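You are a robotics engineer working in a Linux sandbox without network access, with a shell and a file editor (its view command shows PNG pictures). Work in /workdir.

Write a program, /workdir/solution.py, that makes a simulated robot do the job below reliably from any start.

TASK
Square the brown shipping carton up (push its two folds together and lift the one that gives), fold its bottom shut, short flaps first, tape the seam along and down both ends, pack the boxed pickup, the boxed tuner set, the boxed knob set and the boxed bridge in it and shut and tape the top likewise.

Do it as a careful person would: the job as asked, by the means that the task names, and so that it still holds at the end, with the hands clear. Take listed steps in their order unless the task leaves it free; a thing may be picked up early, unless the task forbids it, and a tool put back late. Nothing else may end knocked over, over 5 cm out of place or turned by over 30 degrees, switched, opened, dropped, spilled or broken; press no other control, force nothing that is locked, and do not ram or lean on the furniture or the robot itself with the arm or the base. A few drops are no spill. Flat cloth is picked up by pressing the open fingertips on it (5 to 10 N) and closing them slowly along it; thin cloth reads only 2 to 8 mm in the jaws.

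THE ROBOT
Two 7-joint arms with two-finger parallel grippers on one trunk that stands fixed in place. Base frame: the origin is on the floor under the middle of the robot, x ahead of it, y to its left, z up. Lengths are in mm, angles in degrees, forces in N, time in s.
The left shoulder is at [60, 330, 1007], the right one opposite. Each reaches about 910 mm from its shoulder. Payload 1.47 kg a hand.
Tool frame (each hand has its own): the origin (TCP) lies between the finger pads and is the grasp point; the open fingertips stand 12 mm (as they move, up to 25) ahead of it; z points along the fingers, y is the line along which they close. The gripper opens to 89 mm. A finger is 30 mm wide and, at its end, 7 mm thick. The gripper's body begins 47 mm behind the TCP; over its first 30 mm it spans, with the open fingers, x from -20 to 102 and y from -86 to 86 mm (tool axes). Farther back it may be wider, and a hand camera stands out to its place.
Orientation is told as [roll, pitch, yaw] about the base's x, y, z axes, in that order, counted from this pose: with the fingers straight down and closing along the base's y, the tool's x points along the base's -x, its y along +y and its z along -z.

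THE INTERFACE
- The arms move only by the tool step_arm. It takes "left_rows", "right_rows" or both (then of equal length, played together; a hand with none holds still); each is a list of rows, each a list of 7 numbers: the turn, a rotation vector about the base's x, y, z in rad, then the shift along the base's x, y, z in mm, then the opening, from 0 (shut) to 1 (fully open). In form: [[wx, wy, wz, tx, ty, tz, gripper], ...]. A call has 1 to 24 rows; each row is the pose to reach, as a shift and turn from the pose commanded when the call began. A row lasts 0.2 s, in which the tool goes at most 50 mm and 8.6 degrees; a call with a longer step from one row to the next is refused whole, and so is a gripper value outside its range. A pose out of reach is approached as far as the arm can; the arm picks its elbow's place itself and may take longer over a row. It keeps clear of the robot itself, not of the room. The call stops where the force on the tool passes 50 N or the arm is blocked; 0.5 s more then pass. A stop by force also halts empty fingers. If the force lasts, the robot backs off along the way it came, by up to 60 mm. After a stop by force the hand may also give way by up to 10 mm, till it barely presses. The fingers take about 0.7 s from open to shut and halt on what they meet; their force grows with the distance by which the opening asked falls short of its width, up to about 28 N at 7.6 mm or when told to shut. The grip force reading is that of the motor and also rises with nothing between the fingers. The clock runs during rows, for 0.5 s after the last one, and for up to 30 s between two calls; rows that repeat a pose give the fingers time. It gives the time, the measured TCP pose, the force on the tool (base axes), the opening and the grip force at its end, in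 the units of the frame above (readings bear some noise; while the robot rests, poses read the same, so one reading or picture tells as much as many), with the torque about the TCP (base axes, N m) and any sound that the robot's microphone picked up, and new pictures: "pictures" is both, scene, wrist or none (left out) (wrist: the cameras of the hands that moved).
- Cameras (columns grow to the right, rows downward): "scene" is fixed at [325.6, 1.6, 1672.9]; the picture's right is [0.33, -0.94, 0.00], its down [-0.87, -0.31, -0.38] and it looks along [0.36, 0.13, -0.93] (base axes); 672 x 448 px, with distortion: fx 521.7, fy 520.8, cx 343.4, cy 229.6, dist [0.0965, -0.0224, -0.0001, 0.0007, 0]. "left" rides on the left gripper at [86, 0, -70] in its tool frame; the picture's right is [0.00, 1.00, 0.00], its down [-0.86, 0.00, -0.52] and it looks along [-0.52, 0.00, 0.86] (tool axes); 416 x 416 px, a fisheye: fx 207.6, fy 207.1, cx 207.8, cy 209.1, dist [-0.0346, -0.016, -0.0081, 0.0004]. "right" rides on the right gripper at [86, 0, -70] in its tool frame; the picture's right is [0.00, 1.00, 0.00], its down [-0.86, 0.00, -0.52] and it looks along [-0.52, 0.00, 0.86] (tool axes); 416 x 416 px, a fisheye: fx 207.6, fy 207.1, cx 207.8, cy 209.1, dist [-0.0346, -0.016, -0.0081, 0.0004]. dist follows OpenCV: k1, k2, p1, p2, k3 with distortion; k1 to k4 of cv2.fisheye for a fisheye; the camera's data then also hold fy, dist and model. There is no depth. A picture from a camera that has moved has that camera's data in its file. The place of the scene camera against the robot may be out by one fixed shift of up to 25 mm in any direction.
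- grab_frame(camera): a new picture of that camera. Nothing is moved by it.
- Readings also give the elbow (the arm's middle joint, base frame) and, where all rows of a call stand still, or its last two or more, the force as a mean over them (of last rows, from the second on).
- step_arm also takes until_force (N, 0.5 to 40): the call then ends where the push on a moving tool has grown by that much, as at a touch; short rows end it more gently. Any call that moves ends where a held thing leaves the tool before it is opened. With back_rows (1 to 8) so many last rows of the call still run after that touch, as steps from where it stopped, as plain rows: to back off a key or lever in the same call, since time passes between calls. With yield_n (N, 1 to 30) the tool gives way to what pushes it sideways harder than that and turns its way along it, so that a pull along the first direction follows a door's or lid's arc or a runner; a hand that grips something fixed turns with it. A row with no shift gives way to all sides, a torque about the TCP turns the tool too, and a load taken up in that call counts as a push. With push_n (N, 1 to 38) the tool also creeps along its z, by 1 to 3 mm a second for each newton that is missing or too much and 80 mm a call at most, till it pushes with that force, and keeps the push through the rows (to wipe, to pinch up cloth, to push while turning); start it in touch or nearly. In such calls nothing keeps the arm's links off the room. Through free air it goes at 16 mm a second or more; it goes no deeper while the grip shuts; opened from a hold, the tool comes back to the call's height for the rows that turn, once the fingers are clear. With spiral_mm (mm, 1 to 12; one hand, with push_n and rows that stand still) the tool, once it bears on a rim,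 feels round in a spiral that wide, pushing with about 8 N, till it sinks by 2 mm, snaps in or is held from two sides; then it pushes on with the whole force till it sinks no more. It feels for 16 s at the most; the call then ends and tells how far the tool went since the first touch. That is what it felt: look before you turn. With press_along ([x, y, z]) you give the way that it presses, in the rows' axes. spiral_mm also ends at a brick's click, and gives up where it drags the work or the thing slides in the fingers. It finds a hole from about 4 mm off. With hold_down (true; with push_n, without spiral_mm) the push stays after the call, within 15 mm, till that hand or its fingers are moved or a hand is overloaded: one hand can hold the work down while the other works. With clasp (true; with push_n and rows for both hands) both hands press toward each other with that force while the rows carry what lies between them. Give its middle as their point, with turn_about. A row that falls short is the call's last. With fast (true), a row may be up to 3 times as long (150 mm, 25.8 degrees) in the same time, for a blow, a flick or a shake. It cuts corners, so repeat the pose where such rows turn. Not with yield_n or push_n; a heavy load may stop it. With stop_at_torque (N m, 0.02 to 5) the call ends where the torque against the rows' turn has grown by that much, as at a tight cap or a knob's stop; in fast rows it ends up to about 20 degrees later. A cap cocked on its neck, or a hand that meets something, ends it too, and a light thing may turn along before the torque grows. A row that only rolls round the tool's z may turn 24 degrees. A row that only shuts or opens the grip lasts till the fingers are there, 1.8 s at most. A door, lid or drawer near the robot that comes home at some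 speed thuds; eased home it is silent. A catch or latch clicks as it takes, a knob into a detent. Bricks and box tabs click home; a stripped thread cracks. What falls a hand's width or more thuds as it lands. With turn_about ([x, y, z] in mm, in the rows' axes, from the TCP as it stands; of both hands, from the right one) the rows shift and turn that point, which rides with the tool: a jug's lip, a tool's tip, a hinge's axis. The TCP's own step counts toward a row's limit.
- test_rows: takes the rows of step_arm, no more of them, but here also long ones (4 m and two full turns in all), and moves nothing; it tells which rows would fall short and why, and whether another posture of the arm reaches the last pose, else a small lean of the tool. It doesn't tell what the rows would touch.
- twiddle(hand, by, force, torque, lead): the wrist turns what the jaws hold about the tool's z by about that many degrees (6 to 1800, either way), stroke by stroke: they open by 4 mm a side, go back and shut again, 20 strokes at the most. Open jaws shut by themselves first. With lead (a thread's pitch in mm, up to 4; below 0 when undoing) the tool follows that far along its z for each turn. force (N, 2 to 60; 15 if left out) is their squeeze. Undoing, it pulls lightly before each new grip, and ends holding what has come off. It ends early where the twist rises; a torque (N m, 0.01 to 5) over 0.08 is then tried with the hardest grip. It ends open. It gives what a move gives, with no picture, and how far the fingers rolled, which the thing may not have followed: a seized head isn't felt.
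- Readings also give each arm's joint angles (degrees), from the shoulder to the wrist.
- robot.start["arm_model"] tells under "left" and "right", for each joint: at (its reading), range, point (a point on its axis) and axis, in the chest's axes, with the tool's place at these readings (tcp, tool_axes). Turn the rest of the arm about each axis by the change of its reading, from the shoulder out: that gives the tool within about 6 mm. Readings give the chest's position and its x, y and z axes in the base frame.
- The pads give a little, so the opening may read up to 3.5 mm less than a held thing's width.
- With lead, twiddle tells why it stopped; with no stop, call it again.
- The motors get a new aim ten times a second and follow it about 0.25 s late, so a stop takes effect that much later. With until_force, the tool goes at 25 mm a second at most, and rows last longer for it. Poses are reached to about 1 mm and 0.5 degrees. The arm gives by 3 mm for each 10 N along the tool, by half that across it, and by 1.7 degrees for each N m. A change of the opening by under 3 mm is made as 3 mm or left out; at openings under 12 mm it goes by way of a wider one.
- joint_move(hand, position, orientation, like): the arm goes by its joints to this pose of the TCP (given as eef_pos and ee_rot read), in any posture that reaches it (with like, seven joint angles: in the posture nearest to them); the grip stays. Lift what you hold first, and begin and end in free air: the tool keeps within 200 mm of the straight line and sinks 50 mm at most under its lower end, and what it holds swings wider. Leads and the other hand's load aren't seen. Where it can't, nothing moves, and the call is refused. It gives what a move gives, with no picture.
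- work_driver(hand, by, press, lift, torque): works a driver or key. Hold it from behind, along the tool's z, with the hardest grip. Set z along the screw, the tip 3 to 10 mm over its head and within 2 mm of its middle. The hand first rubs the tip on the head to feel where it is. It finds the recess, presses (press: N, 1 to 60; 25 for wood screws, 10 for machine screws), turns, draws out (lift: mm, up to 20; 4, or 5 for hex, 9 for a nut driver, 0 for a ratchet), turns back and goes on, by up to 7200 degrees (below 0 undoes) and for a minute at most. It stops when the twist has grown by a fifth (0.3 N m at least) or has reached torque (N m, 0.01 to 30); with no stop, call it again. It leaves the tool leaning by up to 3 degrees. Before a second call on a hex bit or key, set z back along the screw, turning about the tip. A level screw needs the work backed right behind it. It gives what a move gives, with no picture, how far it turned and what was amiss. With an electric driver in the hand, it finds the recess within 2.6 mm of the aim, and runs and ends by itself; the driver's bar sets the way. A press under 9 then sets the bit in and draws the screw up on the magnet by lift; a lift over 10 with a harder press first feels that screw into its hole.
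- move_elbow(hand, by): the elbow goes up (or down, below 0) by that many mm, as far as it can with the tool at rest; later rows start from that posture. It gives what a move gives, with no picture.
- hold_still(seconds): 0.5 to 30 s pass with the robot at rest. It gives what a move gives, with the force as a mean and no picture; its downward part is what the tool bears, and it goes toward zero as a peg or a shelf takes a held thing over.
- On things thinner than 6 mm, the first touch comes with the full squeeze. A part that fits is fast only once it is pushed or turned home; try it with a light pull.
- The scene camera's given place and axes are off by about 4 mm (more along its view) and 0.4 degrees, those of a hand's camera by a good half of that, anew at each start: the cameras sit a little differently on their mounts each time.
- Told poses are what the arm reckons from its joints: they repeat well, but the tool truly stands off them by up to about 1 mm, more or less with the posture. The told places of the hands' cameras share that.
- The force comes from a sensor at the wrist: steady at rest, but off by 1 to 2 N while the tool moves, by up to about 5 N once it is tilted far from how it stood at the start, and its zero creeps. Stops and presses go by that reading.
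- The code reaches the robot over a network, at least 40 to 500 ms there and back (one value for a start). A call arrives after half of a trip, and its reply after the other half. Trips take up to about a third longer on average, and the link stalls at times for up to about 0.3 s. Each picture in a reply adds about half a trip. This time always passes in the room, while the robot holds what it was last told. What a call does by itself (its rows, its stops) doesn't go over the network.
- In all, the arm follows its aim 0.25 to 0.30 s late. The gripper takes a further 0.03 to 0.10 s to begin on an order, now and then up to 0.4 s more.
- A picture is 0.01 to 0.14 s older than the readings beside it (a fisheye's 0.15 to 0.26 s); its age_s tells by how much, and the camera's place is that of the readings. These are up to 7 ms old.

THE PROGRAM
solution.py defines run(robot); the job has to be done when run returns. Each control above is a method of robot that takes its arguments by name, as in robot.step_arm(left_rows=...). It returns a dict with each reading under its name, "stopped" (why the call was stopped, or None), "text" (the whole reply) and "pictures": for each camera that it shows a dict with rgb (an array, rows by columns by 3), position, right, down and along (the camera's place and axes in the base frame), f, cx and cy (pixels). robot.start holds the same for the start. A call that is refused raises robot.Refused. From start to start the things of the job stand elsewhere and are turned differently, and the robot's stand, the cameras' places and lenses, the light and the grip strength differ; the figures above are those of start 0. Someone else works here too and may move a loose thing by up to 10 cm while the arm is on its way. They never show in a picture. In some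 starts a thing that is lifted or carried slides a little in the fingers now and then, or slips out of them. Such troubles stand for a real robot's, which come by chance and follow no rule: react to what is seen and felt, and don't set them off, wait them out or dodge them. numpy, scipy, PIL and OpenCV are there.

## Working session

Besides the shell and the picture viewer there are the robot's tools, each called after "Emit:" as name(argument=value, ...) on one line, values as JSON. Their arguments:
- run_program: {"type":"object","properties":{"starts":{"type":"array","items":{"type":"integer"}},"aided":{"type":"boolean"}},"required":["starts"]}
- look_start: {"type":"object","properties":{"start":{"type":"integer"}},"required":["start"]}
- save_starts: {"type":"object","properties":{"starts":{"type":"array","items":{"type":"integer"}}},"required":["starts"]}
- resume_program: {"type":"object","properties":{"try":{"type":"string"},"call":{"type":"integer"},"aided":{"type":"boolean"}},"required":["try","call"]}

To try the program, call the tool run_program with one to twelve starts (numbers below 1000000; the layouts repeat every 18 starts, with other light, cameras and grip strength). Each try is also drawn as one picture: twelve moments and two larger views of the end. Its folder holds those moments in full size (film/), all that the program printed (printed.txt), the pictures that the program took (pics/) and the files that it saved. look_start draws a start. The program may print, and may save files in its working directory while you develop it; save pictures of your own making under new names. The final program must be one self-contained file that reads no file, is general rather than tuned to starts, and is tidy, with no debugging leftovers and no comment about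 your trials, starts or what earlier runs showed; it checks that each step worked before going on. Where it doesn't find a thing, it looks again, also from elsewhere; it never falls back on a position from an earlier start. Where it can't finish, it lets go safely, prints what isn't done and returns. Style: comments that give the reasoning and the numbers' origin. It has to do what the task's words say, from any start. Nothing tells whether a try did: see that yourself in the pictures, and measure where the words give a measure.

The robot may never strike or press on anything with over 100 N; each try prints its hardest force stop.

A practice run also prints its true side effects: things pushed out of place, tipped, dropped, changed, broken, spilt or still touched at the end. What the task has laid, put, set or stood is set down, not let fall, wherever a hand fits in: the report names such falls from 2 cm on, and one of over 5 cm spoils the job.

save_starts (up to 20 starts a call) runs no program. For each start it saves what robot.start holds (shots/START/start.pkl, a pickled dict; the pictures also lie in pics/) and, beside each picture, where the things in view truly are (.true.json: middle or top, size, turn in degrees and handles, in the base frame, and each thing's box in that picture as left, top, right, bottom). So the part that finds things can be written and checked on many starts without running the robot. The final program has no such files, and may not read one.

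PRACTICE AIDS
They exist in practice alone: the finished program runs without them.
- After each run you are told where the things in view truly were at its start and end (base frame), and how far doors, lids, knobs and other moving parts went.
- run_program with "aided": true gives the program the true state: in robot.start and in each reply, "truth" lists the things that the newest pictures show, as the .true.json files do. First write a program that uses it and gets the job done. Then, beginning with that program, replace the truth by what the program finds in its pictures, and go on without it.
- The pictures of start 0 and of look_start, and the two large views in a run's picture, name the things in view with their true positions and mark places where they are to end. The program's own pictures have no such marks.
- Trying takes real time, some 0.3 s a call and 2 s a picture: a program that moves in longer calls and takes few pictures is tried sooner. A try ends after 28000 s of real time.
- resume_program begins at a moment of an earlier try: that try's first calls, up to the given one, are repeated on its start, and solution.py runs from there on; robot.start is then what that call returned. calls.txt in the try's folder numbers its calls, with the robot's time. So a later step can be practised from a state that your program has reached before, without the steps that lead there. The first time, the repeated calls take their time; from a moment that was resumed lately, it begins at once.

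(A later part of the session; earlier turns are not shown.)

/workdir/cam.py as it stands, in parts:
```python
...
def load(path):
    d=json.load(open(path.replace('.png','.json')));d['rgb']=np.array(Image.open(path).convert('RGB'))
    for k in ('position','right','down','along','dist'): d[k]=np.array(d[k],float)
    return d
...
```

Emit:
resume_program(try="022_start13", call=28, aided=true)

```text
start 13: the program ran to its end; ended at 76 s after 6 calls; force stops 3, the hardest at 71 N; side effects: order back bottom is still touched; order front bottom is still touched; picture: runs/023_start13/film.png
truly, at the start (base frame, mm): boxed pickup middle [668.0, 209.0, 758.0], turned -90.0 degrees; brown shipping carton inside top [437.0, 99.0, 818.0], turned -95.0 degrees; boxed tuner set middle [670.0, 69.0, 757.0], turned -102.0 degrees; boxed knob set middle [658.0, -58.0, 755.0], turned 115.0 degrees; boxed bridge middle [736.0, -169.0, 754.0], turned 46.0 degrees; brown shipping carton left wall middle [484.0, 125.0, 748.0], turned to 2.0 degrees (shut 90.0, open 0.0); brown shipping carton left bottom flap middle [400.0, 133.0, 748.0], turned to 0.0 degrees (shut 90.0, open 0.0); brown shipping carton left top flap middle [569.0, 118.0, 748.0], turned to 0.0 degrees (shut 90.0, open 0.0); brown shipping carton back wall middle [469.0, -54.0, 751.0], turned to 178.0 degrees (shut 90.0, open 0.0); brown shipping carton front bottom flap middle [393.0, 103.0, 742.0], turned to 0.0 degrees (shut 90.0, open 0.0); brown shipping carton back bottom flap middle [381.0, -47.0, 751.0], turned to 0.0 degrees (shut 90.0, open 0.0); wound copper coil middle [605.0, 400.0, 746.0], turned -90.0 degrees; brown shipping carton front top flap middle [570.0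, 88.0, 742.0], turned to 0.0 degrees (shut 90.0, open 0.0); brown shipping carton back top flap middle [558.0, -61.0, 751.0], turned to 0.0 degrees (shut 90.0, open 0.0); red tape gun middle [544.0, -301.0, 769.0], turned -1.0 degrees; flat ceramic magnet middle [655.0, 400.0, 743.0], turned -90.0 degrees
truly, at the end (base frame, mm): brown shipping carton middle [463.0, 67.0, 866.0], turned 176.0 degrees; brown shipping carton inside top [457.0, -10.0, 911.0], turned 176.0 degrees; boxed tuner set middle [670.0, 69.0, 757.0], turned -102.0 degrees; boxed knob set middle [658.0, -58.0, 755.0], turned 115.0 degrees; boxed bridge middle [736.0, -169.0, 754.0], turned 46.0 degrees; brown shipping carton back bottom flap middle [452.0, -80.0, 955.0], turned to 9.2 degrees (shut 90.0, open 0.0); brown shipping carton front bottom flap middle [462.0, 61.0, 955.0], turned to 8.5 degrees (shut 90.0, open 0.0); brown shipping carton back wall middle [452.0, -86.0, 866.0], turned to 90.2 degrees (shut 90.0, open 0.0); brown shipping carton left bottom flap middle [528.0, -14.0, 925.0], turned to 72.2 degrees (shut 90.0, open 0.0); brown shipping carton right bottom flap middle [387.0, -5.0, 923.0], turned to 75.0 degrees (shut 90.0, open 0.0); brown shipping carton right wall middle [351.0, -2.0, 866.0], turned to 89.8 degrees (shut 90.0, open 0.0); brown shipping carton back top flap middle [452.0, -87.0, 778.0], turned to -1.0 degrees (shut 90.0, open 0.0); brown shipping carton front top flap middle [462.0, 66.0, 778.0], turned to 1.2 degrees (shut 90.0, open 0.0); brown shipping carton left top flap middle [564.0, -17.0, 782.0], turned to 0.0 degrees (shut 90.0, open 0.0); brown shipping carton right top flap middle [351.0, -2.0, 782.0], turned to 0.2 degrees (shut 90.0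, open 0.0); red tape gun middle [544.0, -301.0, 769.0], turned -1.0 degrees
truly, parts that move: brown shipping carton left wall turns from 90 (shut) to 0 (open) degrees: 2 at the start, 2 to 90 on the way, 87.4 at the end; brown shipping carton left bottom flap turns from 90 (shut) to 0 (open) degrees: 0 at the start, 0 to 138.2 on the way, 72.2 at the end; brown shipping carton left top flap turns from 90 (shut) to 0 (open) degrees: 0 at the start, 0 to 0 on the way, 0 at the end; brown shipping carton back wall turns from 90 (shut) to 0 (open) degrees: 178 at the start, 90 to 178 on the way, 90.2 at the end; brown shipping carton front bottom flap turns from 90 (shut) to 0 (open) degrees: 0 at the start, 0 to 8.5 on the way, 8.5 at the end; brown shipping carton back bottom flap turns from 90 (shut) to 0 (open) degrees: 0 at the start, -0.2 to 9.6 on the way, 9.2 at the end; brown shipping carton front top flap turns from 90 (shut) to 0 (open) degrees: 0 at the start, 0 to 1.5 on the way, 1.2 at the end; brown shipping carton back top flap turns from 90 (shut) to 0 (open) degrees: 0 at the start, -1 to 0.7 on the way, -1 at the end
[1]  t=68.5    l 450.8 119.1 1055.8 | 0 -10 -94 | F 0.0 -0.4 0.0 | w 61.9  r 432.5 -140.2 1055.8 | -0 -10 86 | F 0.0 -0.1 -0.2 | w 61.9
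[2]  t=69.7    l 449.8 101.5 997.5 | 0 -25 -94 | F 0.1 -0.1 0.2 | w 61.9  r 433.9 -123.2 997.8 | -0 -25 86 | F 0.0 -0.3 0.3 | w 61.9
      backB=-0.2 backT=0.7 frontT=0.4 leftB=71.1 leftW=87.4 rightB=75.1 rightT=0.2 root[450.0, 66.0, 866.0] yaw176.0 tilt90
[3]  t=71.2    l 449.2 79.1 995.7 | -0 -25 -94 | F -1.6 12.1 3.5 | w 63.4  r 438.2 -101.0 996.3 | -0 -25 86 | F -1.0 -13.4 3.5 | w 62.6
      backB=9.6 backT=0.4 frontB=7.9 frontT=0.8 leftB=71.4 rightB=75.4 rightT=0.2 rightW=89.6 root[451.0, 64.0, 866.0] yaw176.0 tilt90
[4]  t=72.9 STOP:stopped in row 6 (right hand): the force on the tool passed its limit at 61 N (the reading   l 455.8 80.2 996.4 | -1 -25 -94 | F -0.2 5.5 2.9 | w 61.2  r 444.1 -100.3 996.5 | -0 -25 86 | F -2.2 -6.0 4.0 | w 61.6
      backB=9.2 backT=-0.5 frontB=8.2 frontT=1.4 leftB=71.8 rightB=75.1 rightT=0.2 rightW=89.7 root[455.0, 66.0, 866.0] yaw176.0 tilt90
[5]  t=74.4 STOP:stopped in row 5 (right hand): the force on the tool passed its limit at 60 N (the reading   l 458.7 80.6 995.2 | -1 -25 -94 | F -1.2 5.1 3.7 | w 61.2  r 446.7 -99.9 995.2 | -0 -25 86 | F -2.2 -6.4 3.9 | w 61.9
      backB=9.3 backT=-0.7 frontB=8.4 frontT=1.5 leftB=72 rightB=75.1 rightT=0.2 rightW=89.8 root[458.0, 66.0, 866.0] yaw176.0 tilt90
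[6]  t=75.7 STOP:stopped in row 4 (right hand): the force on the tool passed its limit at 71 N (the reading   l 463.3 81.4 992.5 | 0 -26 -93 | F -0.2 4.5 2.0 | w 61.9  r 451.5 -99.0 991.3 | -1 -26 85 | F -1.0 -5.6 2.2 | w 62.3
      backB=9.2 backT=-1 frontB=8.5 frontT=1.2 leftB=72.2 rightB=75 rightT=0.2 rightW=89.8 root[463.0, 67.0, 866.0] yaw176.0 tilt90
      q 48 -7 -25 124 26 56 96 | 28 -13 -6 132 27 51 102 |
```

```bash
cd /workdir && ls src runs && cat src/xlib.py
```

```text
runs:
002_start4
003_start0
004_start0
005_start0
006_start13
007_start13
008_start13
009_start13
010_start13
011_start13
012_start13
013_start13
014_start13
015_start13
016_start13
017_start13
018_start13
019_start13
020_start13
021_start13
022_start13
023_start13

src:
e1.py
e2.py
e3.py
e4.py
e5.py
e6.py
e7.py
e8.py
f1.py
f2.py
f3.py
f4.py
f5.py
f6.py
f7.py
xlib.py
import math, time
import numpy as np
from scipy.spatial.transform import Rotation as Rot
np.set_printoptions(precision=1, suppress=True, linewidth=200)
R0 = np.diag([-1.0, 1.0, -1.0])
def A(*a): return np.array(a, float)
def rpy(r=0, p=0, y=0): return Rot.from_euler('xyz', [r, p, y], degrees=True).as_matrix() @ R0
def to_rpy(R): return Rot.from_matrix(R @ R0).as_euler('xyz', degrees=True)
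def rot(axis, deg):
    a = np.array(axis, float); return Rot.from_rotvec(a / np.linalg.norm(a) * math.radians(deg)).as_matrix()
def rv(R): return Rot.from_matrix(R).as_rotvec()
def unit(v):
    v = np.array(v, float); return v / np.linalg.norm(v)
def frame(z, x):
    z = unit(z); x = np.array(x, float); x = unit(x - z * (x @ z)); return np.column_stack([x, np.cross(z, x), z])
X, Y, Z = np.eye(3)
class Bot:
    def __init__(s, robot):
        s.r = robot; s.last = robot.start; s.cmd = {}; s.grip = {}; s.n = 0; s.verbose = True; s.moved = ['left', 'right']
        for h in ('left', 'right'):
            s.sync(h); w = s.last[h + '_grip_width']
            s.grip[h] = 0.0 if s.last[h + '_grip_force'] > 8 else min(1.0, w / 88.8)
    def pose(s, h): return np.array(s.last[h + '_eef_pos'], float), rpy(*s.last[h + '_ee_rot'])
    def force(s, h): return np.array(s.last[h + '_ft_force'])
    def sync(s, h): s.cmd[h] = s.pose(h)
    def show(s, tag=''):
        o = s.last
        print(f"[{s.n}] {tag} t={o['time']:.1f}", 'STOP:' + str(o['stopped'])[:90] if o.get('stopped') else '', ' '.join(l for l in o['text'].split('\n') if 'sound' in l or 'hear' in l), end='')
        for h in s.moved:
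            f = lambda v, n=1: ' '.join(f'{x:.{n}f}' for x in v)
            print(' ', h[0], f(o[h + '_eef_pos']), '|', f(o[h + '_ee_rot'], 0), '| F', f(o[h + '_ft_force']), '| w', o[h + '_grip_width'], end='')
        print()
    def call(s, name, **kw):
        s.n += 1; o = getattr(s.r, name)(**kw)
        if 'left_eef_pos' in o:
            import json
            open('log.jsonl', 'a').write(json.dumps({'name': name, 'kw': kw, 'before': {h: s.last[h + '_joint angles'] for h in ('left', 'right')}, 'o': {k: v for k, v in o.items() if k not in ('pictures',)}}, default=lambda x: np.asarray(x).tolist()) + '\n')
            s.last = o
        return o
    def pic(s, cam):
        s.n += 1; o = s.r.grab_frame(camera=cam); s.truth = o.get('truth'); return o['pictures'][cam]
    def interp(s, h, way, v, w):
        """way: list of (p,R[,grip]); returns dense list of (p,R,g)"""
        p, R = s.cmd[h]; g = s.grip[h]; out = []
        for wp in way:
            q = p if wp[0] is None else np.array(wp[0], float); Q = R if len(wp) < 2 or wp[1] is None else wp[1]
            g2 = wp[2] if len(wp) > 2 and wp[2] is not None else g
            d = rv(Q @ R.T); n = max(1, math.ceil(np.linalg.norm(q - p) / v - 1e-6), math.ceil(math.degrees(np.linalg.norm(d)) / w - 1e-6))
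            for i in range(1, n + 1):
                out.append((p + (q - p) * i / n, Rot.from_rotvec(d * i / n).as_matrix() @ R, g2))
            p, R, g = q, Q, g2
        return out
    def play(s, paths, tag='', pictures=None, **kw):
        import re
        n = max(len(v) for v in paths.values()); s.moved = list(paths)
        paths = {h: v + [v[-1]] * (n - len(v)) for h, v in paths.items()}
        while paths and len(next(iter(paths.values()))):
            args = dict(kw); n = len(next(iter(paths.values())))
            for h, v in paths.items():
                p0, Q0 = s.cmd[h]
                args[h + '_rows'] = [[*map(float, rv(R @ Q0.T)), *map(float, p - p0), float(g)] for p, R, g in v[:24]]
            if pictures and n <= 24: args['pictures'] = pictures
            o = s.call('step_arm', **args); brk = False
            if o['stopped'] and 'held thing left' in o['stopped']:
                k = int(re.search(r'row (\d+)', o['stopped']).group(1)); print('   (left tool, row', k, ')')
                for h in paths: s.sync(h); s.grip[h] = paths[h][k - 1][2]
                heads = {h: s.interp(h, [v[k - 1]], 45, 8) for h, v in paths.items()}; m = max(map(len, heads.values()))
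                paths = {h: heads[h] + heads[h][-1:] * (m - len(heads[h])) + v[k:] for h, v in paths.items()}
                continue
            for h, v in paths.items():
                e = v[:24][-1]; s.cmd[h] = e[:2]; s.grip[h] = e[2]
                pm, Rm = s.pose(h); err = np.linalg.norm(pm - e[0]); ea = math.degrees(np.linalg.norm(rv(Rm @ e[1].T)))
                if o['stopped'] or any(k in kw for k in ('push_n', 'yield_n')) or err > 4 + 0.9 * np.linalg.norm(s.force(h)) or ea > 6:
                    if not o['stopped'] and not any(k in kw for k in ('push_n', 'yield_n')): print('   SHORT', h, round(err, 1), round(ea, 1), [l[:200] for l in o['text'].split('\n') if 'reach' in l])
                    s.sync(h); brk = True
            if brk: break
            paths = {h: v[24:] for h, v in paths.items()}
        if s.verbose: s.show(tag)
        return o
    def joints(s): print('      q', *[' '.join(str(round(x)) for x in s.last[h + '_joint angles']) + ' |' for h in ('left', 'right')])
    def go(s, v=45, w=8, tag='', left=None, right=None, **kw):
        return s.play({h: s.interp(h, way, v, w) for h, way in (('left', left), ('right', right)) if way}, tag, **kw)
    def move(s, h, p=None, R=None, g=None, **kw):
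        return s.go(**{h: [(p, R, g)]}, **kw)
    def carton(s, o=None, gun=False):
        tr = (o or s.last).get('truth') or []
        if isinstance(tr, dict): tr = tr.get('things', [])
        out = []
        for t in tr:
            n = t['name']
            if n.startswith('brown shipping carton'):
                n = n[22:]
                if 'now' in t: out.append(f"{n.replace(' flap','').replace('bottom','B').replace('top','T').replace(' wall','W').replace(' ','')}={t['now']:g}")
                elif n == '': out.append(f"root{t['centre']} yaw{t['yaw']} tilt{t['tilt']}")
                elif n == 'inside': out.append(f"in{t['top']}")
            elif 'tape' in n and (gun or 'gun' not in n): out.append(str({k: v for k, v in t.items() if k != 'box'}))
        out = [x for x in out if not x.startswith(('backW', 'in['))]
        if any(x.startswith('leftW') for x in out): out = [x for x in out if not x.startswith('rightW')]
        print('     ', ' '.join(sorted(x for x in out if not x.endswith(('=0', '=-0')))))
def cam_pose(c, target, xdir):
    """tool pose that puts the hand camera at c looking at target"""
    al = unit(np.array(target, float) - c); dn = unit(np.array(xdir, float) - al * (al @ xdir)); rt = np.cross(dn, al)
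    Ct = np.column_stack([[0, 1, 0], unit([-0.857, 0, -0.516]), unit([-0.516, 0, 0.857])])
    R = np.column_stack([rt, dn, al]) @ Ct.T
    return np.array(c, float) - R @ A(86, 0, -70), R

def tool(x, tilt=0):  # fingers down, camera towards x, hand leaning towards x by tilt
    x = unit(x); return frame(-Z * math.cos(math.radians(tilt)) - x * math.sin(math.radians(tilt)), x)
def sind(a): return math.sin(math.radians(a))
def cosd(a): return math.cos(math.radians(a))

def gun_pose(roller, s, alpha):
    gx = -(cosd(alpha) * s + sind(alpha) * Z); gy = -sind(alpha) * s + cosd(alpha) * Z; gz = np.cross(gx, gy)
    return roller - 183.5 * gx + 33.5 * gy, frame(-gz, gx)

def truth(b, name, o=None):
    tr = (o or b.last).get('truth') or []
    if isinstance(tr, dict): tr = tr.get('things', [])
    for t in tr:
        if t['name'] == name: return t
CN = 'brown shipping carton'

def hand(n, d, lean): return frame(-(cosd(lean) * d + sind(lean) * n), n)
tip = A(-15, 0, 21.5)
def at(p, R, k=tip): return p - R @ k, R
```

```bash
cd /workdir && cat src/f5.py && echo ------- && cat src/f6.py && echo ------ && cat src/f7.py && cat ik.py && cat mk.sh last.sh
```

```text
def run(robot):
    b = Bot(robot)
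    t = truth(b, CN + ' back wall'); v = -unit(t['axis']); u = np.cross(Z, v)
    c = A(*t['pivot'][:2], 740) + 180 * u
    RL, RR = tool(u), tool(-u); b.verbose = False
    b.go(left=[(A(470, 260, 980), rpy(0, 0, 135), .7), at(c + 188 * u + 120 * Z, RL), at(c + 188 * u + 2 * Z, RL)],
         right=[(A(450, -200, 980), rpy(0, 0, -135), .7), at(c - 188 * u + 120 * Z, RR), at(c - 188 * u + 2 * Z, RR)])
    b.go(left=[at(c + 162 * u + 2 * Z, RL)], right=[at(c - 162 * u + 2 * Z, RR)], v=5); b.verbose = True
    def st(a, t, pre, sink, ll, lr, sh):
        F = c + (sh - 30) * u + 3 * Z
        L = F + 210 * (cosd(t) * u + sind(t) * Z); Rr = F + 150 * (-cosd(a - t) * u + sind(a - t) * Z)
        pad = 3 * min(1, a / 60)
        L = L + (pad - pre) * u; Rr = Rr - (pad - pre) * u
        L[2] = max(L[2] - sink / 3, 742); Rr[2] = max(Rr[2] - sink, 742 + 30 * sind(lr))
        return at(L, tool(u, ll)), at(Rr, tool(-u, lr))
    def play(rows, **kw):
        S = [st(*r) for r in rows]
        b.go(left=[s[0] for s in S], right=[s[1] for s in S], v=20, w=4, pictures='scene', **kw); b.carton()
    play([(4, 1.7, 18, 0, 0, 0, 0), (8, 3.3, 18, 0, 0, 0, 0), (12, 5, 17, 1, 0, 0, 0), (16, 6.7, 15, 2, 0, 0, 0), (20, 8.3, 12, 3, 0, 0, 0), (25, 10.5, 9, 4, 0, 0, 0), (30, 12.5, 7, 5, 0, 0, 0), (36, 15, 4, 6, 0, 0, 0), (42, 18, 3, 7, 0, 0, 0),
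        (60, 26, 2, 8, 4, 4, 15), (75, 33, 2, 9, 8, 8, 30), (90, 41, 2, 10, 12, 12, 50), (105, 50, 2, 10, 12, 12, 70), (120, 59, 2, 10, 12, 12, 90), (135, 68, 2, 10, 12, 12, 110), (137, 69, 2, 10, 12, 12, 110)])
    play([(135, 76, 2, 10, 12, 22, 120), (126, 82, 2, 10, 12, 28, 125), (116, 87, 2, 10, 12, 32, 130)])
    play([(108, 89, 2, 10, 12, 32, 130), (100, 90, 2, 10, 12, 32, 130), (95, 90, 2, 10, 12, 32, 130)])
    F = c + 100 * u
    pr = b.cmd['right'][0]
    b.go(right=[(pr - 25 * u, None)], v=4, pictures='scene'); b.carton()
    m = F - 75 * u + 108.5 * Z
    def both(c, psi, half, hr=None):
        d = cosd(psi) * Z + sind(psi) * v
        return at(c + half * u, hand(u, d, 35)), at(c - (hr or half) * u, hand(-u, d, 35))
    def play(rows, **kw):
        S = [both(*r) for r in rows]
        b.go(left=[s[0] for s in S], right=[s[1] for s in S], **kw); b.joints()
    play([(m + 60 * Z, -10, 82, 100), (m + 40 * Z, -20, 81, 100), (m + 20 * Z, -32, 80, 95), (m, -45, 80, 90)], v=20, w=5, pictures='scene'); b.carton()
    play([(m, -45, 73.5)], v=4, pictures='scene'); b.carton()
    play([(m + (64 * sind(min(90, 20 * i))) * Z - 3 * i * u, -45 + 6 * max(0, i - 3), 73.5) for i in range(19)], pictures='scene'); b.carton()
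    c3 = m - 54 * u + 22 * Z
    play([(c3, 45, 73.5)], v=15)
    play([(c3 - 6 * Z, 45, 73.5)], v=3, pictures='scene'); b.carton()
    play([(c3 - 6 * Z, 45, 85), (c3 - 6 * Z, 45, 110)], v=8, pictures='both'); b.carton()
-------
def run(robot):
    b = Bot(robot)
    e = unit(A(213, -16, 0)); u = np.cross(Z, e); c = A(473.5, -8.5, 866)
    RB = tool(e, -45); R = tool(e, -5); kB = A(15, 0, 24)
    wall = c - 109.5 * e + 40 * Z
    b.go(left=[(A(450, 200, 950), tool(unit(u + e), 0), .3), at(wall - 40 * e + 100 * u, RB, kB), at(wall - 30 * e, RB, kB), at(wall, RB, kB)], right=[(A(500, -200, 1040), tool(unit(e - u)), 0.0), (c + 135 * e + 185 * Z, R)]); b.joints()
    def fold(h, sg, R, deep):
        n = sg * e; H = c + 105 * n + 47 * Z; k = A(-15 * sg, 0, 25)
        def pt(th, r, off=3.5): return at(H + r * (cosd(th) * Z - sind(th) * n) + off * (cosd(th) * n + sind(th) * Z), R, k) + (0.0,)
        def go(w, **kw): b.go(**{h: w}, **kw)
        go([pt(0, 110 if sg > 0 else 40, 15), pt(0, 67, 15)])
        go([pt(th, 67 - th / 10) for th in range(0, 46, 9)], v=12, pictures='scene'); b.carton()
        go([pt(th, 67 - th / 10) for th in range(54, 91, 9)], v=12, pictures='scene'); b.carton()
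        p = b.cmd[h][0]
        for d in deep: go([(p - d * Z, R)], v=8, pictures='scene'); b.carton()
        go([(p, R), (p + 60 * Z, R)], v=25, pictures='scene'); b.carton()
    fold('right', 1, R, (20, 32, 42))
    far = c + 109.5 * e + 40 * Z; R = tool(e); k = A(-15, 0, 25)
    b.go(right=[at(far + 20 * e + 60 * Z, R, k), at(far + 20 * e, R, k), at(far, R, k)], left=[(b.cmd['left'][0] - 15 * e, None)])
    fold('left', -1, tool(e, -20), (25, 40))
------
def run(robot):
    b = Bot(robot)
    e = unit(A(213, -15, 0)); u = np.cross(Z, e); c = A(441.5, -10.5, 866)
    b.go(right=[(A(620, -30, 1030), None), (A(560, -190, 1040), None, .7), (c - 130 * u + 190 * Z, tool(-u, 10))], left=[(A(400, 0, 1040), None), (A(400, 150, 1050), None, .7), (c + 130 * u + 190 * Z, tool(u, 10))])
    def lp(sg, th, r, off=3.5):
        n = sg * u; H = c + 75 * n + 51 * Z; R = tool(n, 25)
        p, R = at(H + r * (cosd(th) * Z - sind(th) * n) + off * (cosd(th) * n + sind(th) * Z), R)
        return p + max(0, 30 * sind(th + 25 - 90)) * (cosd(th) * n + sind(th) * Z), R
    def both(rows, **kw): b.go(left=[lp(1, *r) for r in rows], right=[lp(-1, *r) for r in rows], pictures='scene', **kw); b.carton()
    both([(0, 100, 15), (0, 67, 15)])
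    both([(th, 67 - th / 10) for th in range(0, 16, 5)], v=12)
    both([(th, 67 - th / 10) for th in range(20, 46, 5)], v=12)
    both([(th, 67 - th / 10) for th in range(54, 91, 9)], v=12)
    both([(70, 60), (50, 62), (30, 64), (20, 90, 20)], v=20); b.joints()
import numpy as np, math, json, glob, sys
sys.path.insert(0,'src')
from xlib import *
PTS=np.array([[0,0,0],[0,0,0],[0,0,293],[52.5,0,293],[-25,0,635.5],[-25,0,635.5],[-101,0,732.5]],float)
AX=np.array([Z,Y,Z,Y,Z,Y,Z]); TCP=A(-101,0,882.3); RT=np.diag([-1.,-1,1])
LO=np.radians([-175,-116,-175,-3,-175,-95,-175]); HI=np.radians([175,118,175,181,175,178,175])
def rod(a,t):
    K=np.array([[0,-a[2],a[1]],[a[2],0,-a[0]],[-a[1],a[0],0]]);return np.eye(3)+math.sin(t)*K+(1-math.cos(t))*K@K
def fk(h,q):
    sg=1 if h=='right' else -1; R=np.eye(3); o=A(60,-330*sg,1007); P=[];W=[]
    for i in range(7):
        a=AX[i]*(sg if i%2==0 else 1); p=o+R@PTS[i]; P.append(p); W.append(R@a)
        R=R@rod(a,q[i]); o=p-R@PTS[i]
    return o+R@TCP,R@RT,np.array(P),np.array(W)
def jac(h,q):
    p,R,P,W=fk(h,q); return p,R,P,W,np.vstack([np.cross(W,p-P).T/1000,W.T])
def track(h,q,path,bias=None,wt=np.ones(7),n=2):
    for p,R in path:
        for k in range(n+2):
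            p0,R0_,P,W,J=jac(h,q); e=np.r_[(p-p0)/1000,rv(R@R0_.T)]
            if k<n: e=e/(n-k)
            Jp=(J*wt).T@np.linalg.inv((J*wt)@J.T+1e-5*np.eye(6)); dq=Jp@e
            if bias and k<n: dq+=(np.eye(7)-Jp@J)@bias(h,q,P,W)/n
            q=q+dq
    return q
def cases():
    out=[]
    for f in sorted(glob.glob('runs/*/log.jsonl')):
        for l in open(f):
            d=json.loads(l)
            if d['name']!='step_arm' or d['o']['stopped']: continue
            for h in ('left','right'):
                if h+'_rows' in d['kw'] and len(d['kw'][h+'_rows'])>=6 and 'push_n' not in d['kw']:
                    q0=np.radians(d['before'][h]); p,R,_,_=fk(h,q0)
                    path=[(p+A(*r[3:6]),Rot.from_rotvec(r[:3]).as_matrix()@R) for r in d['kw'][h+'_rows']]
                    out.append((f[5:8],h,q0,path,np.radians(d['o'][h+'_joint angles'])))
    return out
if __name__=='__main__':
    np.set_printoptions(precision=0)
    for f,h,q0,path,q1 in cases():
        if np.abs(q1-q0).max()>0.25: print(f,h[0],len(path),np.degrees(q0),np.degrees(q1),np.degrees(track(h,q0,path)-q1))
#!/bin/bash
cd /workdir; cat "$@" > solution.py; python3 -m py_compile solution.py && echo built
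#!/bin/bash
ls -d /workdir/runs/*_start* | sort | tail -1
```

```bash
cd /workdir && ls runs/023_start13 runs/023_start13/pics runs/022_start13/pics && cat runs/023_start13/printed.txt | cut -c1-260 && cat runs/022_start13/calls.txt | cut -c1-120; python3 - <<'E'
import json
d=json.load(open('/workdir/shots/13/pics/000_scene.true.json')) if __import__('os').path.exists('/workdir/shots/13/pics/000_scene.true.json') else None
print(json.dumps(d)[:5000])
E
```

```text
runs/022_start13/pics:
021_left.json
021_left.png
021_right.json
021_right.png
021_scene.json
021_scene.png
025_scene.json
025_scene.png
026_scene.json
026_scene.png
027_scene.json
027_scene.png
028_scene.json
028_scene.png
029_scene.json
029_scene.png
030_scene.json
030_scene.png
033_scene.json
033_scene.png
034_scene.json
034_scene.png
035_scene.json
035_scene.png
036_scene.json
036_scene.png
037_scene.json
037_scene.png

runs/023_start13:
calls.txt
film
film.png
log.jsonl
pics
printed.txt
solution.py

runs/023_start13/pics:
041_scene.json
041_scene.png
043_scene.json
043_scene.png
044_scene.json
044_scene.png
045_scene.json
045_scene.png
046_scene.json
046_scene.png
047_scene.json
047_scene.png
[1]  t=68.5    l 450.8 119.1 1055.8 | 0 -10 -94 | F 0.0 -0.4 0.0 | w 61.9  r 432.5 -140.2 1055.8 | -0 -10 86 | F 0.0 -0.1 -0.2 | w 61.9
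[2]  t=69.7    l 449.8 101.5 997.5 | 0 -25 -94 | F 0.1 -0.1 0.2 | w 61.9  r 433.9 -123.2 997.8 | -0 -25 86 | F 0.0 -0.3 0.3 | w 61.9
      backB=-0.2 backT=0.7 frontT=0.4 leftB=71.1 leftW=87.4 rightB=75.1 rightT=0.2 root[450.0, 66.0, 866.0] yaw176.0 tilt90
[3]  t=71.2    l 449.2 79.1 995.7 | -0 -25 -94 | F -1.6 12.1 3.5 | w 63.4  r 438.2 -101.0 996.3 | -0 -25 86 | F -1.0 -13.4 3.5 | w 62.6
      backB=9.6 backT=0.4 frontB=7.9 frontT=0.8 leftB=71.4 rightB=75.4 rightT=0.2 rightW=89.6 root[451.0, 64.0, 866.0] yaw176.0 tilt90
[4]  t=72.9 STOP:stopped in row 6 (right hand): the force on the tool passed its limit at 61 N (the reading   l 455.8 80.2 996.4 | -1 -25 -94 | F -0.2 5.5 2.9 | w 61.2  r 444.1 -100.3 996.5 | -0 -25 86 | F -2.2 -6.0 4.0 | w 61.6
      backB=9.2 backT=-0.5 frontB=8.2 frontT=1.4 leftB=71.8 rightB=75.1 rightT=0.2 rightW=89.7 root[455.0, 66.0, 866.0] yaw176.0 tilt90
[5]  t=74.4 STOP:stopped in row 5 (right hand): the force on the tool passed its limit at 60 N (the reading   l 458.7 80.6 995.2 | -1 -25 -94 | F -1.2 5.1 3.7 | w 61.2  r 446.7 -99.9 995.2 | -0 -25 86 | F -2.2 -6.4 3.9 | w 61.9
      backB=9.3 backT=-0.7 frontB=8.4 frontT=1.5 leftB=72 rightB=75.1 rightT=0.2 rightW=89.8 root[458.0, 66.0, 866.0] yaw176.0 tilt90
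[6]  t=75.7 STOP:stopped in row 4 (right hand): the force on the tool passed its limit at 71 N (the reading   l 463.3 81.4 992.5 | 0 -26 -93 | F -0.2 4.5 2.0 | w 61.9  r 451.5 -99.0 991.3 | -1 -26 85 | F -1.0 -5.6 2.2 | w 62.3
      backB=9.2 backT=-1 frontB=8.5 frontT=1.2 leftB=72.2 rightB=75 rightT=0.2 rightW=89.8 root[463.0, 67.0, 866.0] yaw176.0 tilt90
      q 48 -7 -25 124 26 56 96 | 28 -13 -6 132 27 51 102 |
1 5.4 s step_arm
2 9.0 s step_arm
3 10.9 s step_arm
4 15.9 s step_arm
5 18.0 s step_arm
6 19.7 s step_arm
7 21.8 s step_arm
8 25.7 s step_arm
9 27.4 s step_arm
10 31.9 s step_arm
11 33.2 s step_arm
12 34.3 s step_arm
13 36.2 s step_arm
14 41.4 s step_arm
15 43.2 s step_arm
16 45.1 s step_arm
17 46.8 s step_arm
18 48.1 s step_arm
19 49.2 s step_arm
20 50.3 s step_arm
21 52.8 s step_arm
22 54.5 s step_arm
23 56.1 s step_arm
24 58.0 s step_arm
25 59.7 s step_arm
26 61.2 s step_arm
27 62.3 s step_arm
28 64.0 s step_arm
{"time_s": 0.0, "things": [{"name": "boxed pickup", "centre": [668.0, 209.0, 758.0], "size": [90.0, 52.0, 36.0], "yaw": -90.0, "tilt": 0, "foot_top_z": [740.0, 776.0], "box": [240, 173, 283, 200]}, {"name": "brown shipping carton inside", "top": [437.0, 99.0, 818.0], "size": [198.0, 138.0], "yaw": -95.0}, {"name": "boxed tuner set", "centre": [670.0, 69.0, 757.0], "size": [100.0, 50.0, 34.0], "yaw": -102.0, "tilt": 0, "foot_top_z": [740.0, 774.0], "box": [300, 169, 347, 201]}, {"name": "boxed knob set", "centre": [658.0, -58.0, 755.0], "size": [75.0, 45.0, 30.0], "yaw": 115.0, "tilt": 0, "foot_top_z": [740.0, 770.0], "box": [360, 172, 399, 206]}, {"name": "boxed bridge", "centre": [736.0, -169.0, 754.0], "size": [88.0, 48.0, 28.0], "yaw": 46.0, "tilt": 0, "foot_top_z": [740.0, 768.0], "box": [403, 137, 446, 179]}, {"name": "brown shipping carton left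 wall", "centre": [484.0, 125.0, 748.0], "moves": "turns", "axis": [-1.0, 0.08, 0.0], "pivot": [478.0, 51.0, 749.0], "now": 2.0, "shut_open": [90.0, 0.0], "box": [261, 242, 334, 288]}, {"name": "brown shipping carton left bottom flap", "centre": [400.0, 133.0, 748.0], "handles": [[368.0, 111.0, 749.0]], "moves": "turns", "axis": [-0.08, -1.0, 0.03], "pivot": [438.0, 129.0, 748.0], "now": 0.0, "shut_open": [90.0, 0.0], "box": [258, 284, 330, 323]}, {"name": "brown shipping carton left top flap", "centre": [569.0, 118.0, 748.0], "handles": [[599.0, 116.0, 748.0]], "moves": "turns", "axis": [0.08, 1.0, -0.03], "pivot": [531.0, 122.0, 748.0], "now": 0.0, "shut_open": [90.0, 0.0], "box": [268, 211, 335, 245]}, {"name": "brown shipping carton back wall", "centre": [469.0, -54.0, 751.0], "moves": "turns", "axis": [-1.0, 0.08, 0.0], "pivot": [461.0, -159.0, 749.0], "now": 178.0, "shut_open": [90.0, 0.0], "box": [330, 243, 431, 295]}, {"name": "brown shipping carton front bottom flap", "centre": [393.0, 103.0, 742.0], "handles": [[366.0, 139.0, 742.0]], "moves": "turns", "axis": [0.08, 1.0, 0.0], "pivot": [431.0, 100.0, 742.0], "now": 0.0, "shut_open": [90.0, 0.0], "box": [258, 289, 356, 328]}, {"name": "brown shipping carton back bottom flap", "centre": [381.0, -47.0, 751.0], "handles": [[348.0, -78.0, 751.0]], "moves": "turns", "axis": [-0.08, -1.0, 0.0], "pivot": [419.0, -50.0, 751.0], "now": 0.0, "shut_open": [90.0, 0.0], "box": [330, 289, 430, 331]}, {"name": "wound copper coil", "centre": [605.0, 400.0, 746.0], "size": [89.0, 22.0, 12.0], "yaw": -90.0, "tilt": 0, "foot_top_z": [740.0, 752.0]}, {"name": "brown shipping carton front top flap", "centre": [570.0, 88.0, 742.0], "handles": [[600.0, 86.0, 742.0]], "moves": "turns", "axis": [-0.08, -1.0, 0.0], "pivot": [532.0, 91.0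, 742.0], "now": 0.0, "shut_open": [90.0, 0.0], "box": [272, 209, 338, 245]}, {"name": "brown shipping carton back top flap", "centre": [558.0, -61.0, 751.0], "handles": [[587.0, -64.0, 751.0]], "moves": "turns", "axis": [0.08, 1.0, 0.0], "pivot": [520.0, -58.0, 751.0], "now": 0.0, "shut_open": [90.0, 0.0], "box": [335, 212, 429, 249]}, {"name": "red tape gun", "centre": [544.0, -301.0, 769.0], "size": [307.0, 125.0, 58.0], "yaw": -1.0, "tilt": 0, "foot_top_z": [740.0, 798.0], "handles": [[451.0, -317.0, 769.0]], "box": [469, 229, 520, 303]}, {"name": "flat ceramic magnet", "centre": [655.0, 400.0, 743.0], "size": [66.0, 12.0, 6.0], "yaw": -90.0, "tilt": 0, "foot_top_z": [740.0, 746.0]}]}
```

View /workdir/start0/pics/000_scene.png

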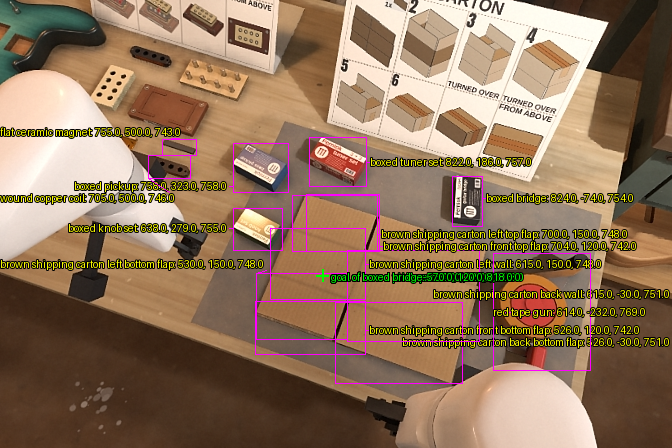

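```bash
cd /workdir && cat src/e8.py && ls tmp | head -80 && cat runs/015_start13/printed.txt | cut -c1-220 | head -40
```

```text
def run(robot):
    b = Bot(robot)
    g = A(479.7, -316.9, 767) + 22 * rot(Z, -1) @ X
    b.go(right=[(A(480, -280, 950), rpy(0, 0, -100), 0.4), (g + 90 * Z, rpy(0, 0, -181)), (g, None)],
         left=[(A(470, 200, 950), rpy(0, 0, 130), 0.7), (A(470, 130, 780), tool(Y, 25))])
    b.move('right', g=0.0); b.pic('right')
    b.go(left=[(None, None)] * 8, push_n=10, hold_down=True)
    s = -X; R = b.cmd['right'][1]
    b.go(right=[(g + z * Z, None) for z in (1, 3, 6, 10, 16, 24, 34, 46, 60)] + [(g + A(-20, 20, 130), rot(X, 60) @ R), gun_pose(A(560, -60, 830), s, 45), gun_pose(A(560, -60, 780), s, 45)], v=20, w=5, pictures='both'); print(b.last['right_joint angles'])
    b.carton(gun=True)
    b.move('right', *gun_pose(A(560, -60, 750), s, 45), until_force=3)
    z = b.cmd['right'][0][2] - gun_pose(A(560, -60, 0), s, 45)[0][2]; print('z', z)
    b.moved = ['left']; b.show()
    b.move('right', *gun_pose(A(560, -60, z - 8), s, 45))
    for x in (550, 530, 490):
        b.move('right', *gun_pose(A(x, -60, z - 8), s, 45), v=6, pictures='scene'); b.carton(gun=True); print(b.last['right_ft_torque'])
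    b.move('right', *gun_pose(A(470, -60, z + 20), s, 45), v=6, pictures='scene')
    p, R = cam_pose(A(520, 80, 860), A(520, -60, 760), -Y)
    b.go(left=[(A(470, 200, 880), None), (A(500, 160, 860), tool(Z + .01 * X, 0) if 0 else frame(unit(A(0, -1, -.35)), Z))], pictures='wrist')
m.png
m1.png
m2.png
s0.png
[2]  t=8.3    l 469.8 130.3 780.1 | 0 -25 -90 | F -0.2 -0.3 0.2 | w 61.9  r 502.0 -317.5 768.5 | -0 0 179 | F -0.6 -0.3 4.3 | w 36.0
[3]  t=9.3    r 502.2 -317.4 769.3 | 0 0 179 | F -0.5 0.3 6.6 | w 22.0
[5]  t=11.7    l 470.6 127.2 774.8 | 0 -25 -90 | F -3.4 2.5 10.6 | w 63.4
[7]  t=20.4    r 453.6 -60.4 933.6 | -90 -45 180 | F -0.8 0.6 -4.0 | w 22.0
[20.9, 17.8, -17.9, 136.0, 95.5, 92.9, -17.7]
      leftB=0.2 leftW=2 {'name': 'red tape gun', 'centre': [496.0, -60.0, 915.0], 'size': [307.0, 125.0, 58.0], 'yaw': 1.0, 'tilt': 90, 'foot_top_z': [762.0, 1068.0], 'handles': [[418.0, -61.0, 969.0]]}
[8]  t=22.0 STOP:stopped in row 1 (right hand): the force on the tool changed by as much as was asked; the    r 453.3 -60.3 920.2 | -90 -44 -180 | F -0.7 0.1 -2.1 | w 22.0
z 766.7578284825192
[8]  t=22.0 STOP:stopped in row 1 (right hand): the force on the tool changed by as much as was asked; the    l 470.8 126.9 774.9 | 0 -25 -90 | F -2.2 2.3 10.6 | w 62.6
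[9]  t=22.9    r 455.0 -59.0 917.1 | -91 -43 -180 | F -1.8 0.6 5.4 | w 22.0
[10]  t=23.9    r 446.6 -59.6 916.3 | -91 -43 -180 | F 0.1 0.3 3.0 | w 22.0
      backT=0.6 leftB=0.2 leftW=2 {'name': 'red tape gun', 'centre': [493.0, -57.0, 897.0], 'size': [307.0, 125.0, 58.0], 'yaw': 4.0, 'tilt': 92, 'foot_top_z': [747.0, 1048.0], 'handles': [[412.0, -62.0, 947.0]]}
[-0.06, -0.68, -0.1]
[11]  t=25.4    r 426.2 -59.0 916.2 | -90 -43 180 | F 0.2 0.6 4.0 | w 22.0
      backT=0.5 leftB=0.2 leftW=2 {'name': 'red tape gun', 'centre': [473.0, -57.0, 897.0], 'size': [307.0, 125.0, 58.0], 'yaw': 4.0, 'tilt': 92, 'foot_top_z': [747.0, 1047.0], 'handles': [[392.0, -61.0, 947.0]]}
[-0.16, -0.76, -0.09]
[12]  t=27.5    r 386.1 -59.6 916.2 | -90 -43 -180 | F -0.1 0.4 4.5 | w 22.0
      backT=0.5 leftB=0.2 leftW=2 {'name': 'red tape gun', 'centre': [432.0, -57.0, 897.0], 'size': [307.0, 125.0, 58.0], 'yaw': 4.0, 'tilt': 92, 'foot_top_z': [747.0, 1047.0], 'handles': [[352.0, -62.0, 947.0]]}
[-0.16, -0.81, -0.13]
[13]  t=29.4    r 363.6 -59.8 940.2 | -90 -46 180 | F -1.0 0.7 -4.3 | w 22.0
[14]  t=30.7 STOP:stopped in row 3 (left hand): the held thing left the tool; the commanded pose is now the    l 469.8 175.7 841.7 | 0 -25 -90 | F -0.1 -0.3 0.3 | w 61.9
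```

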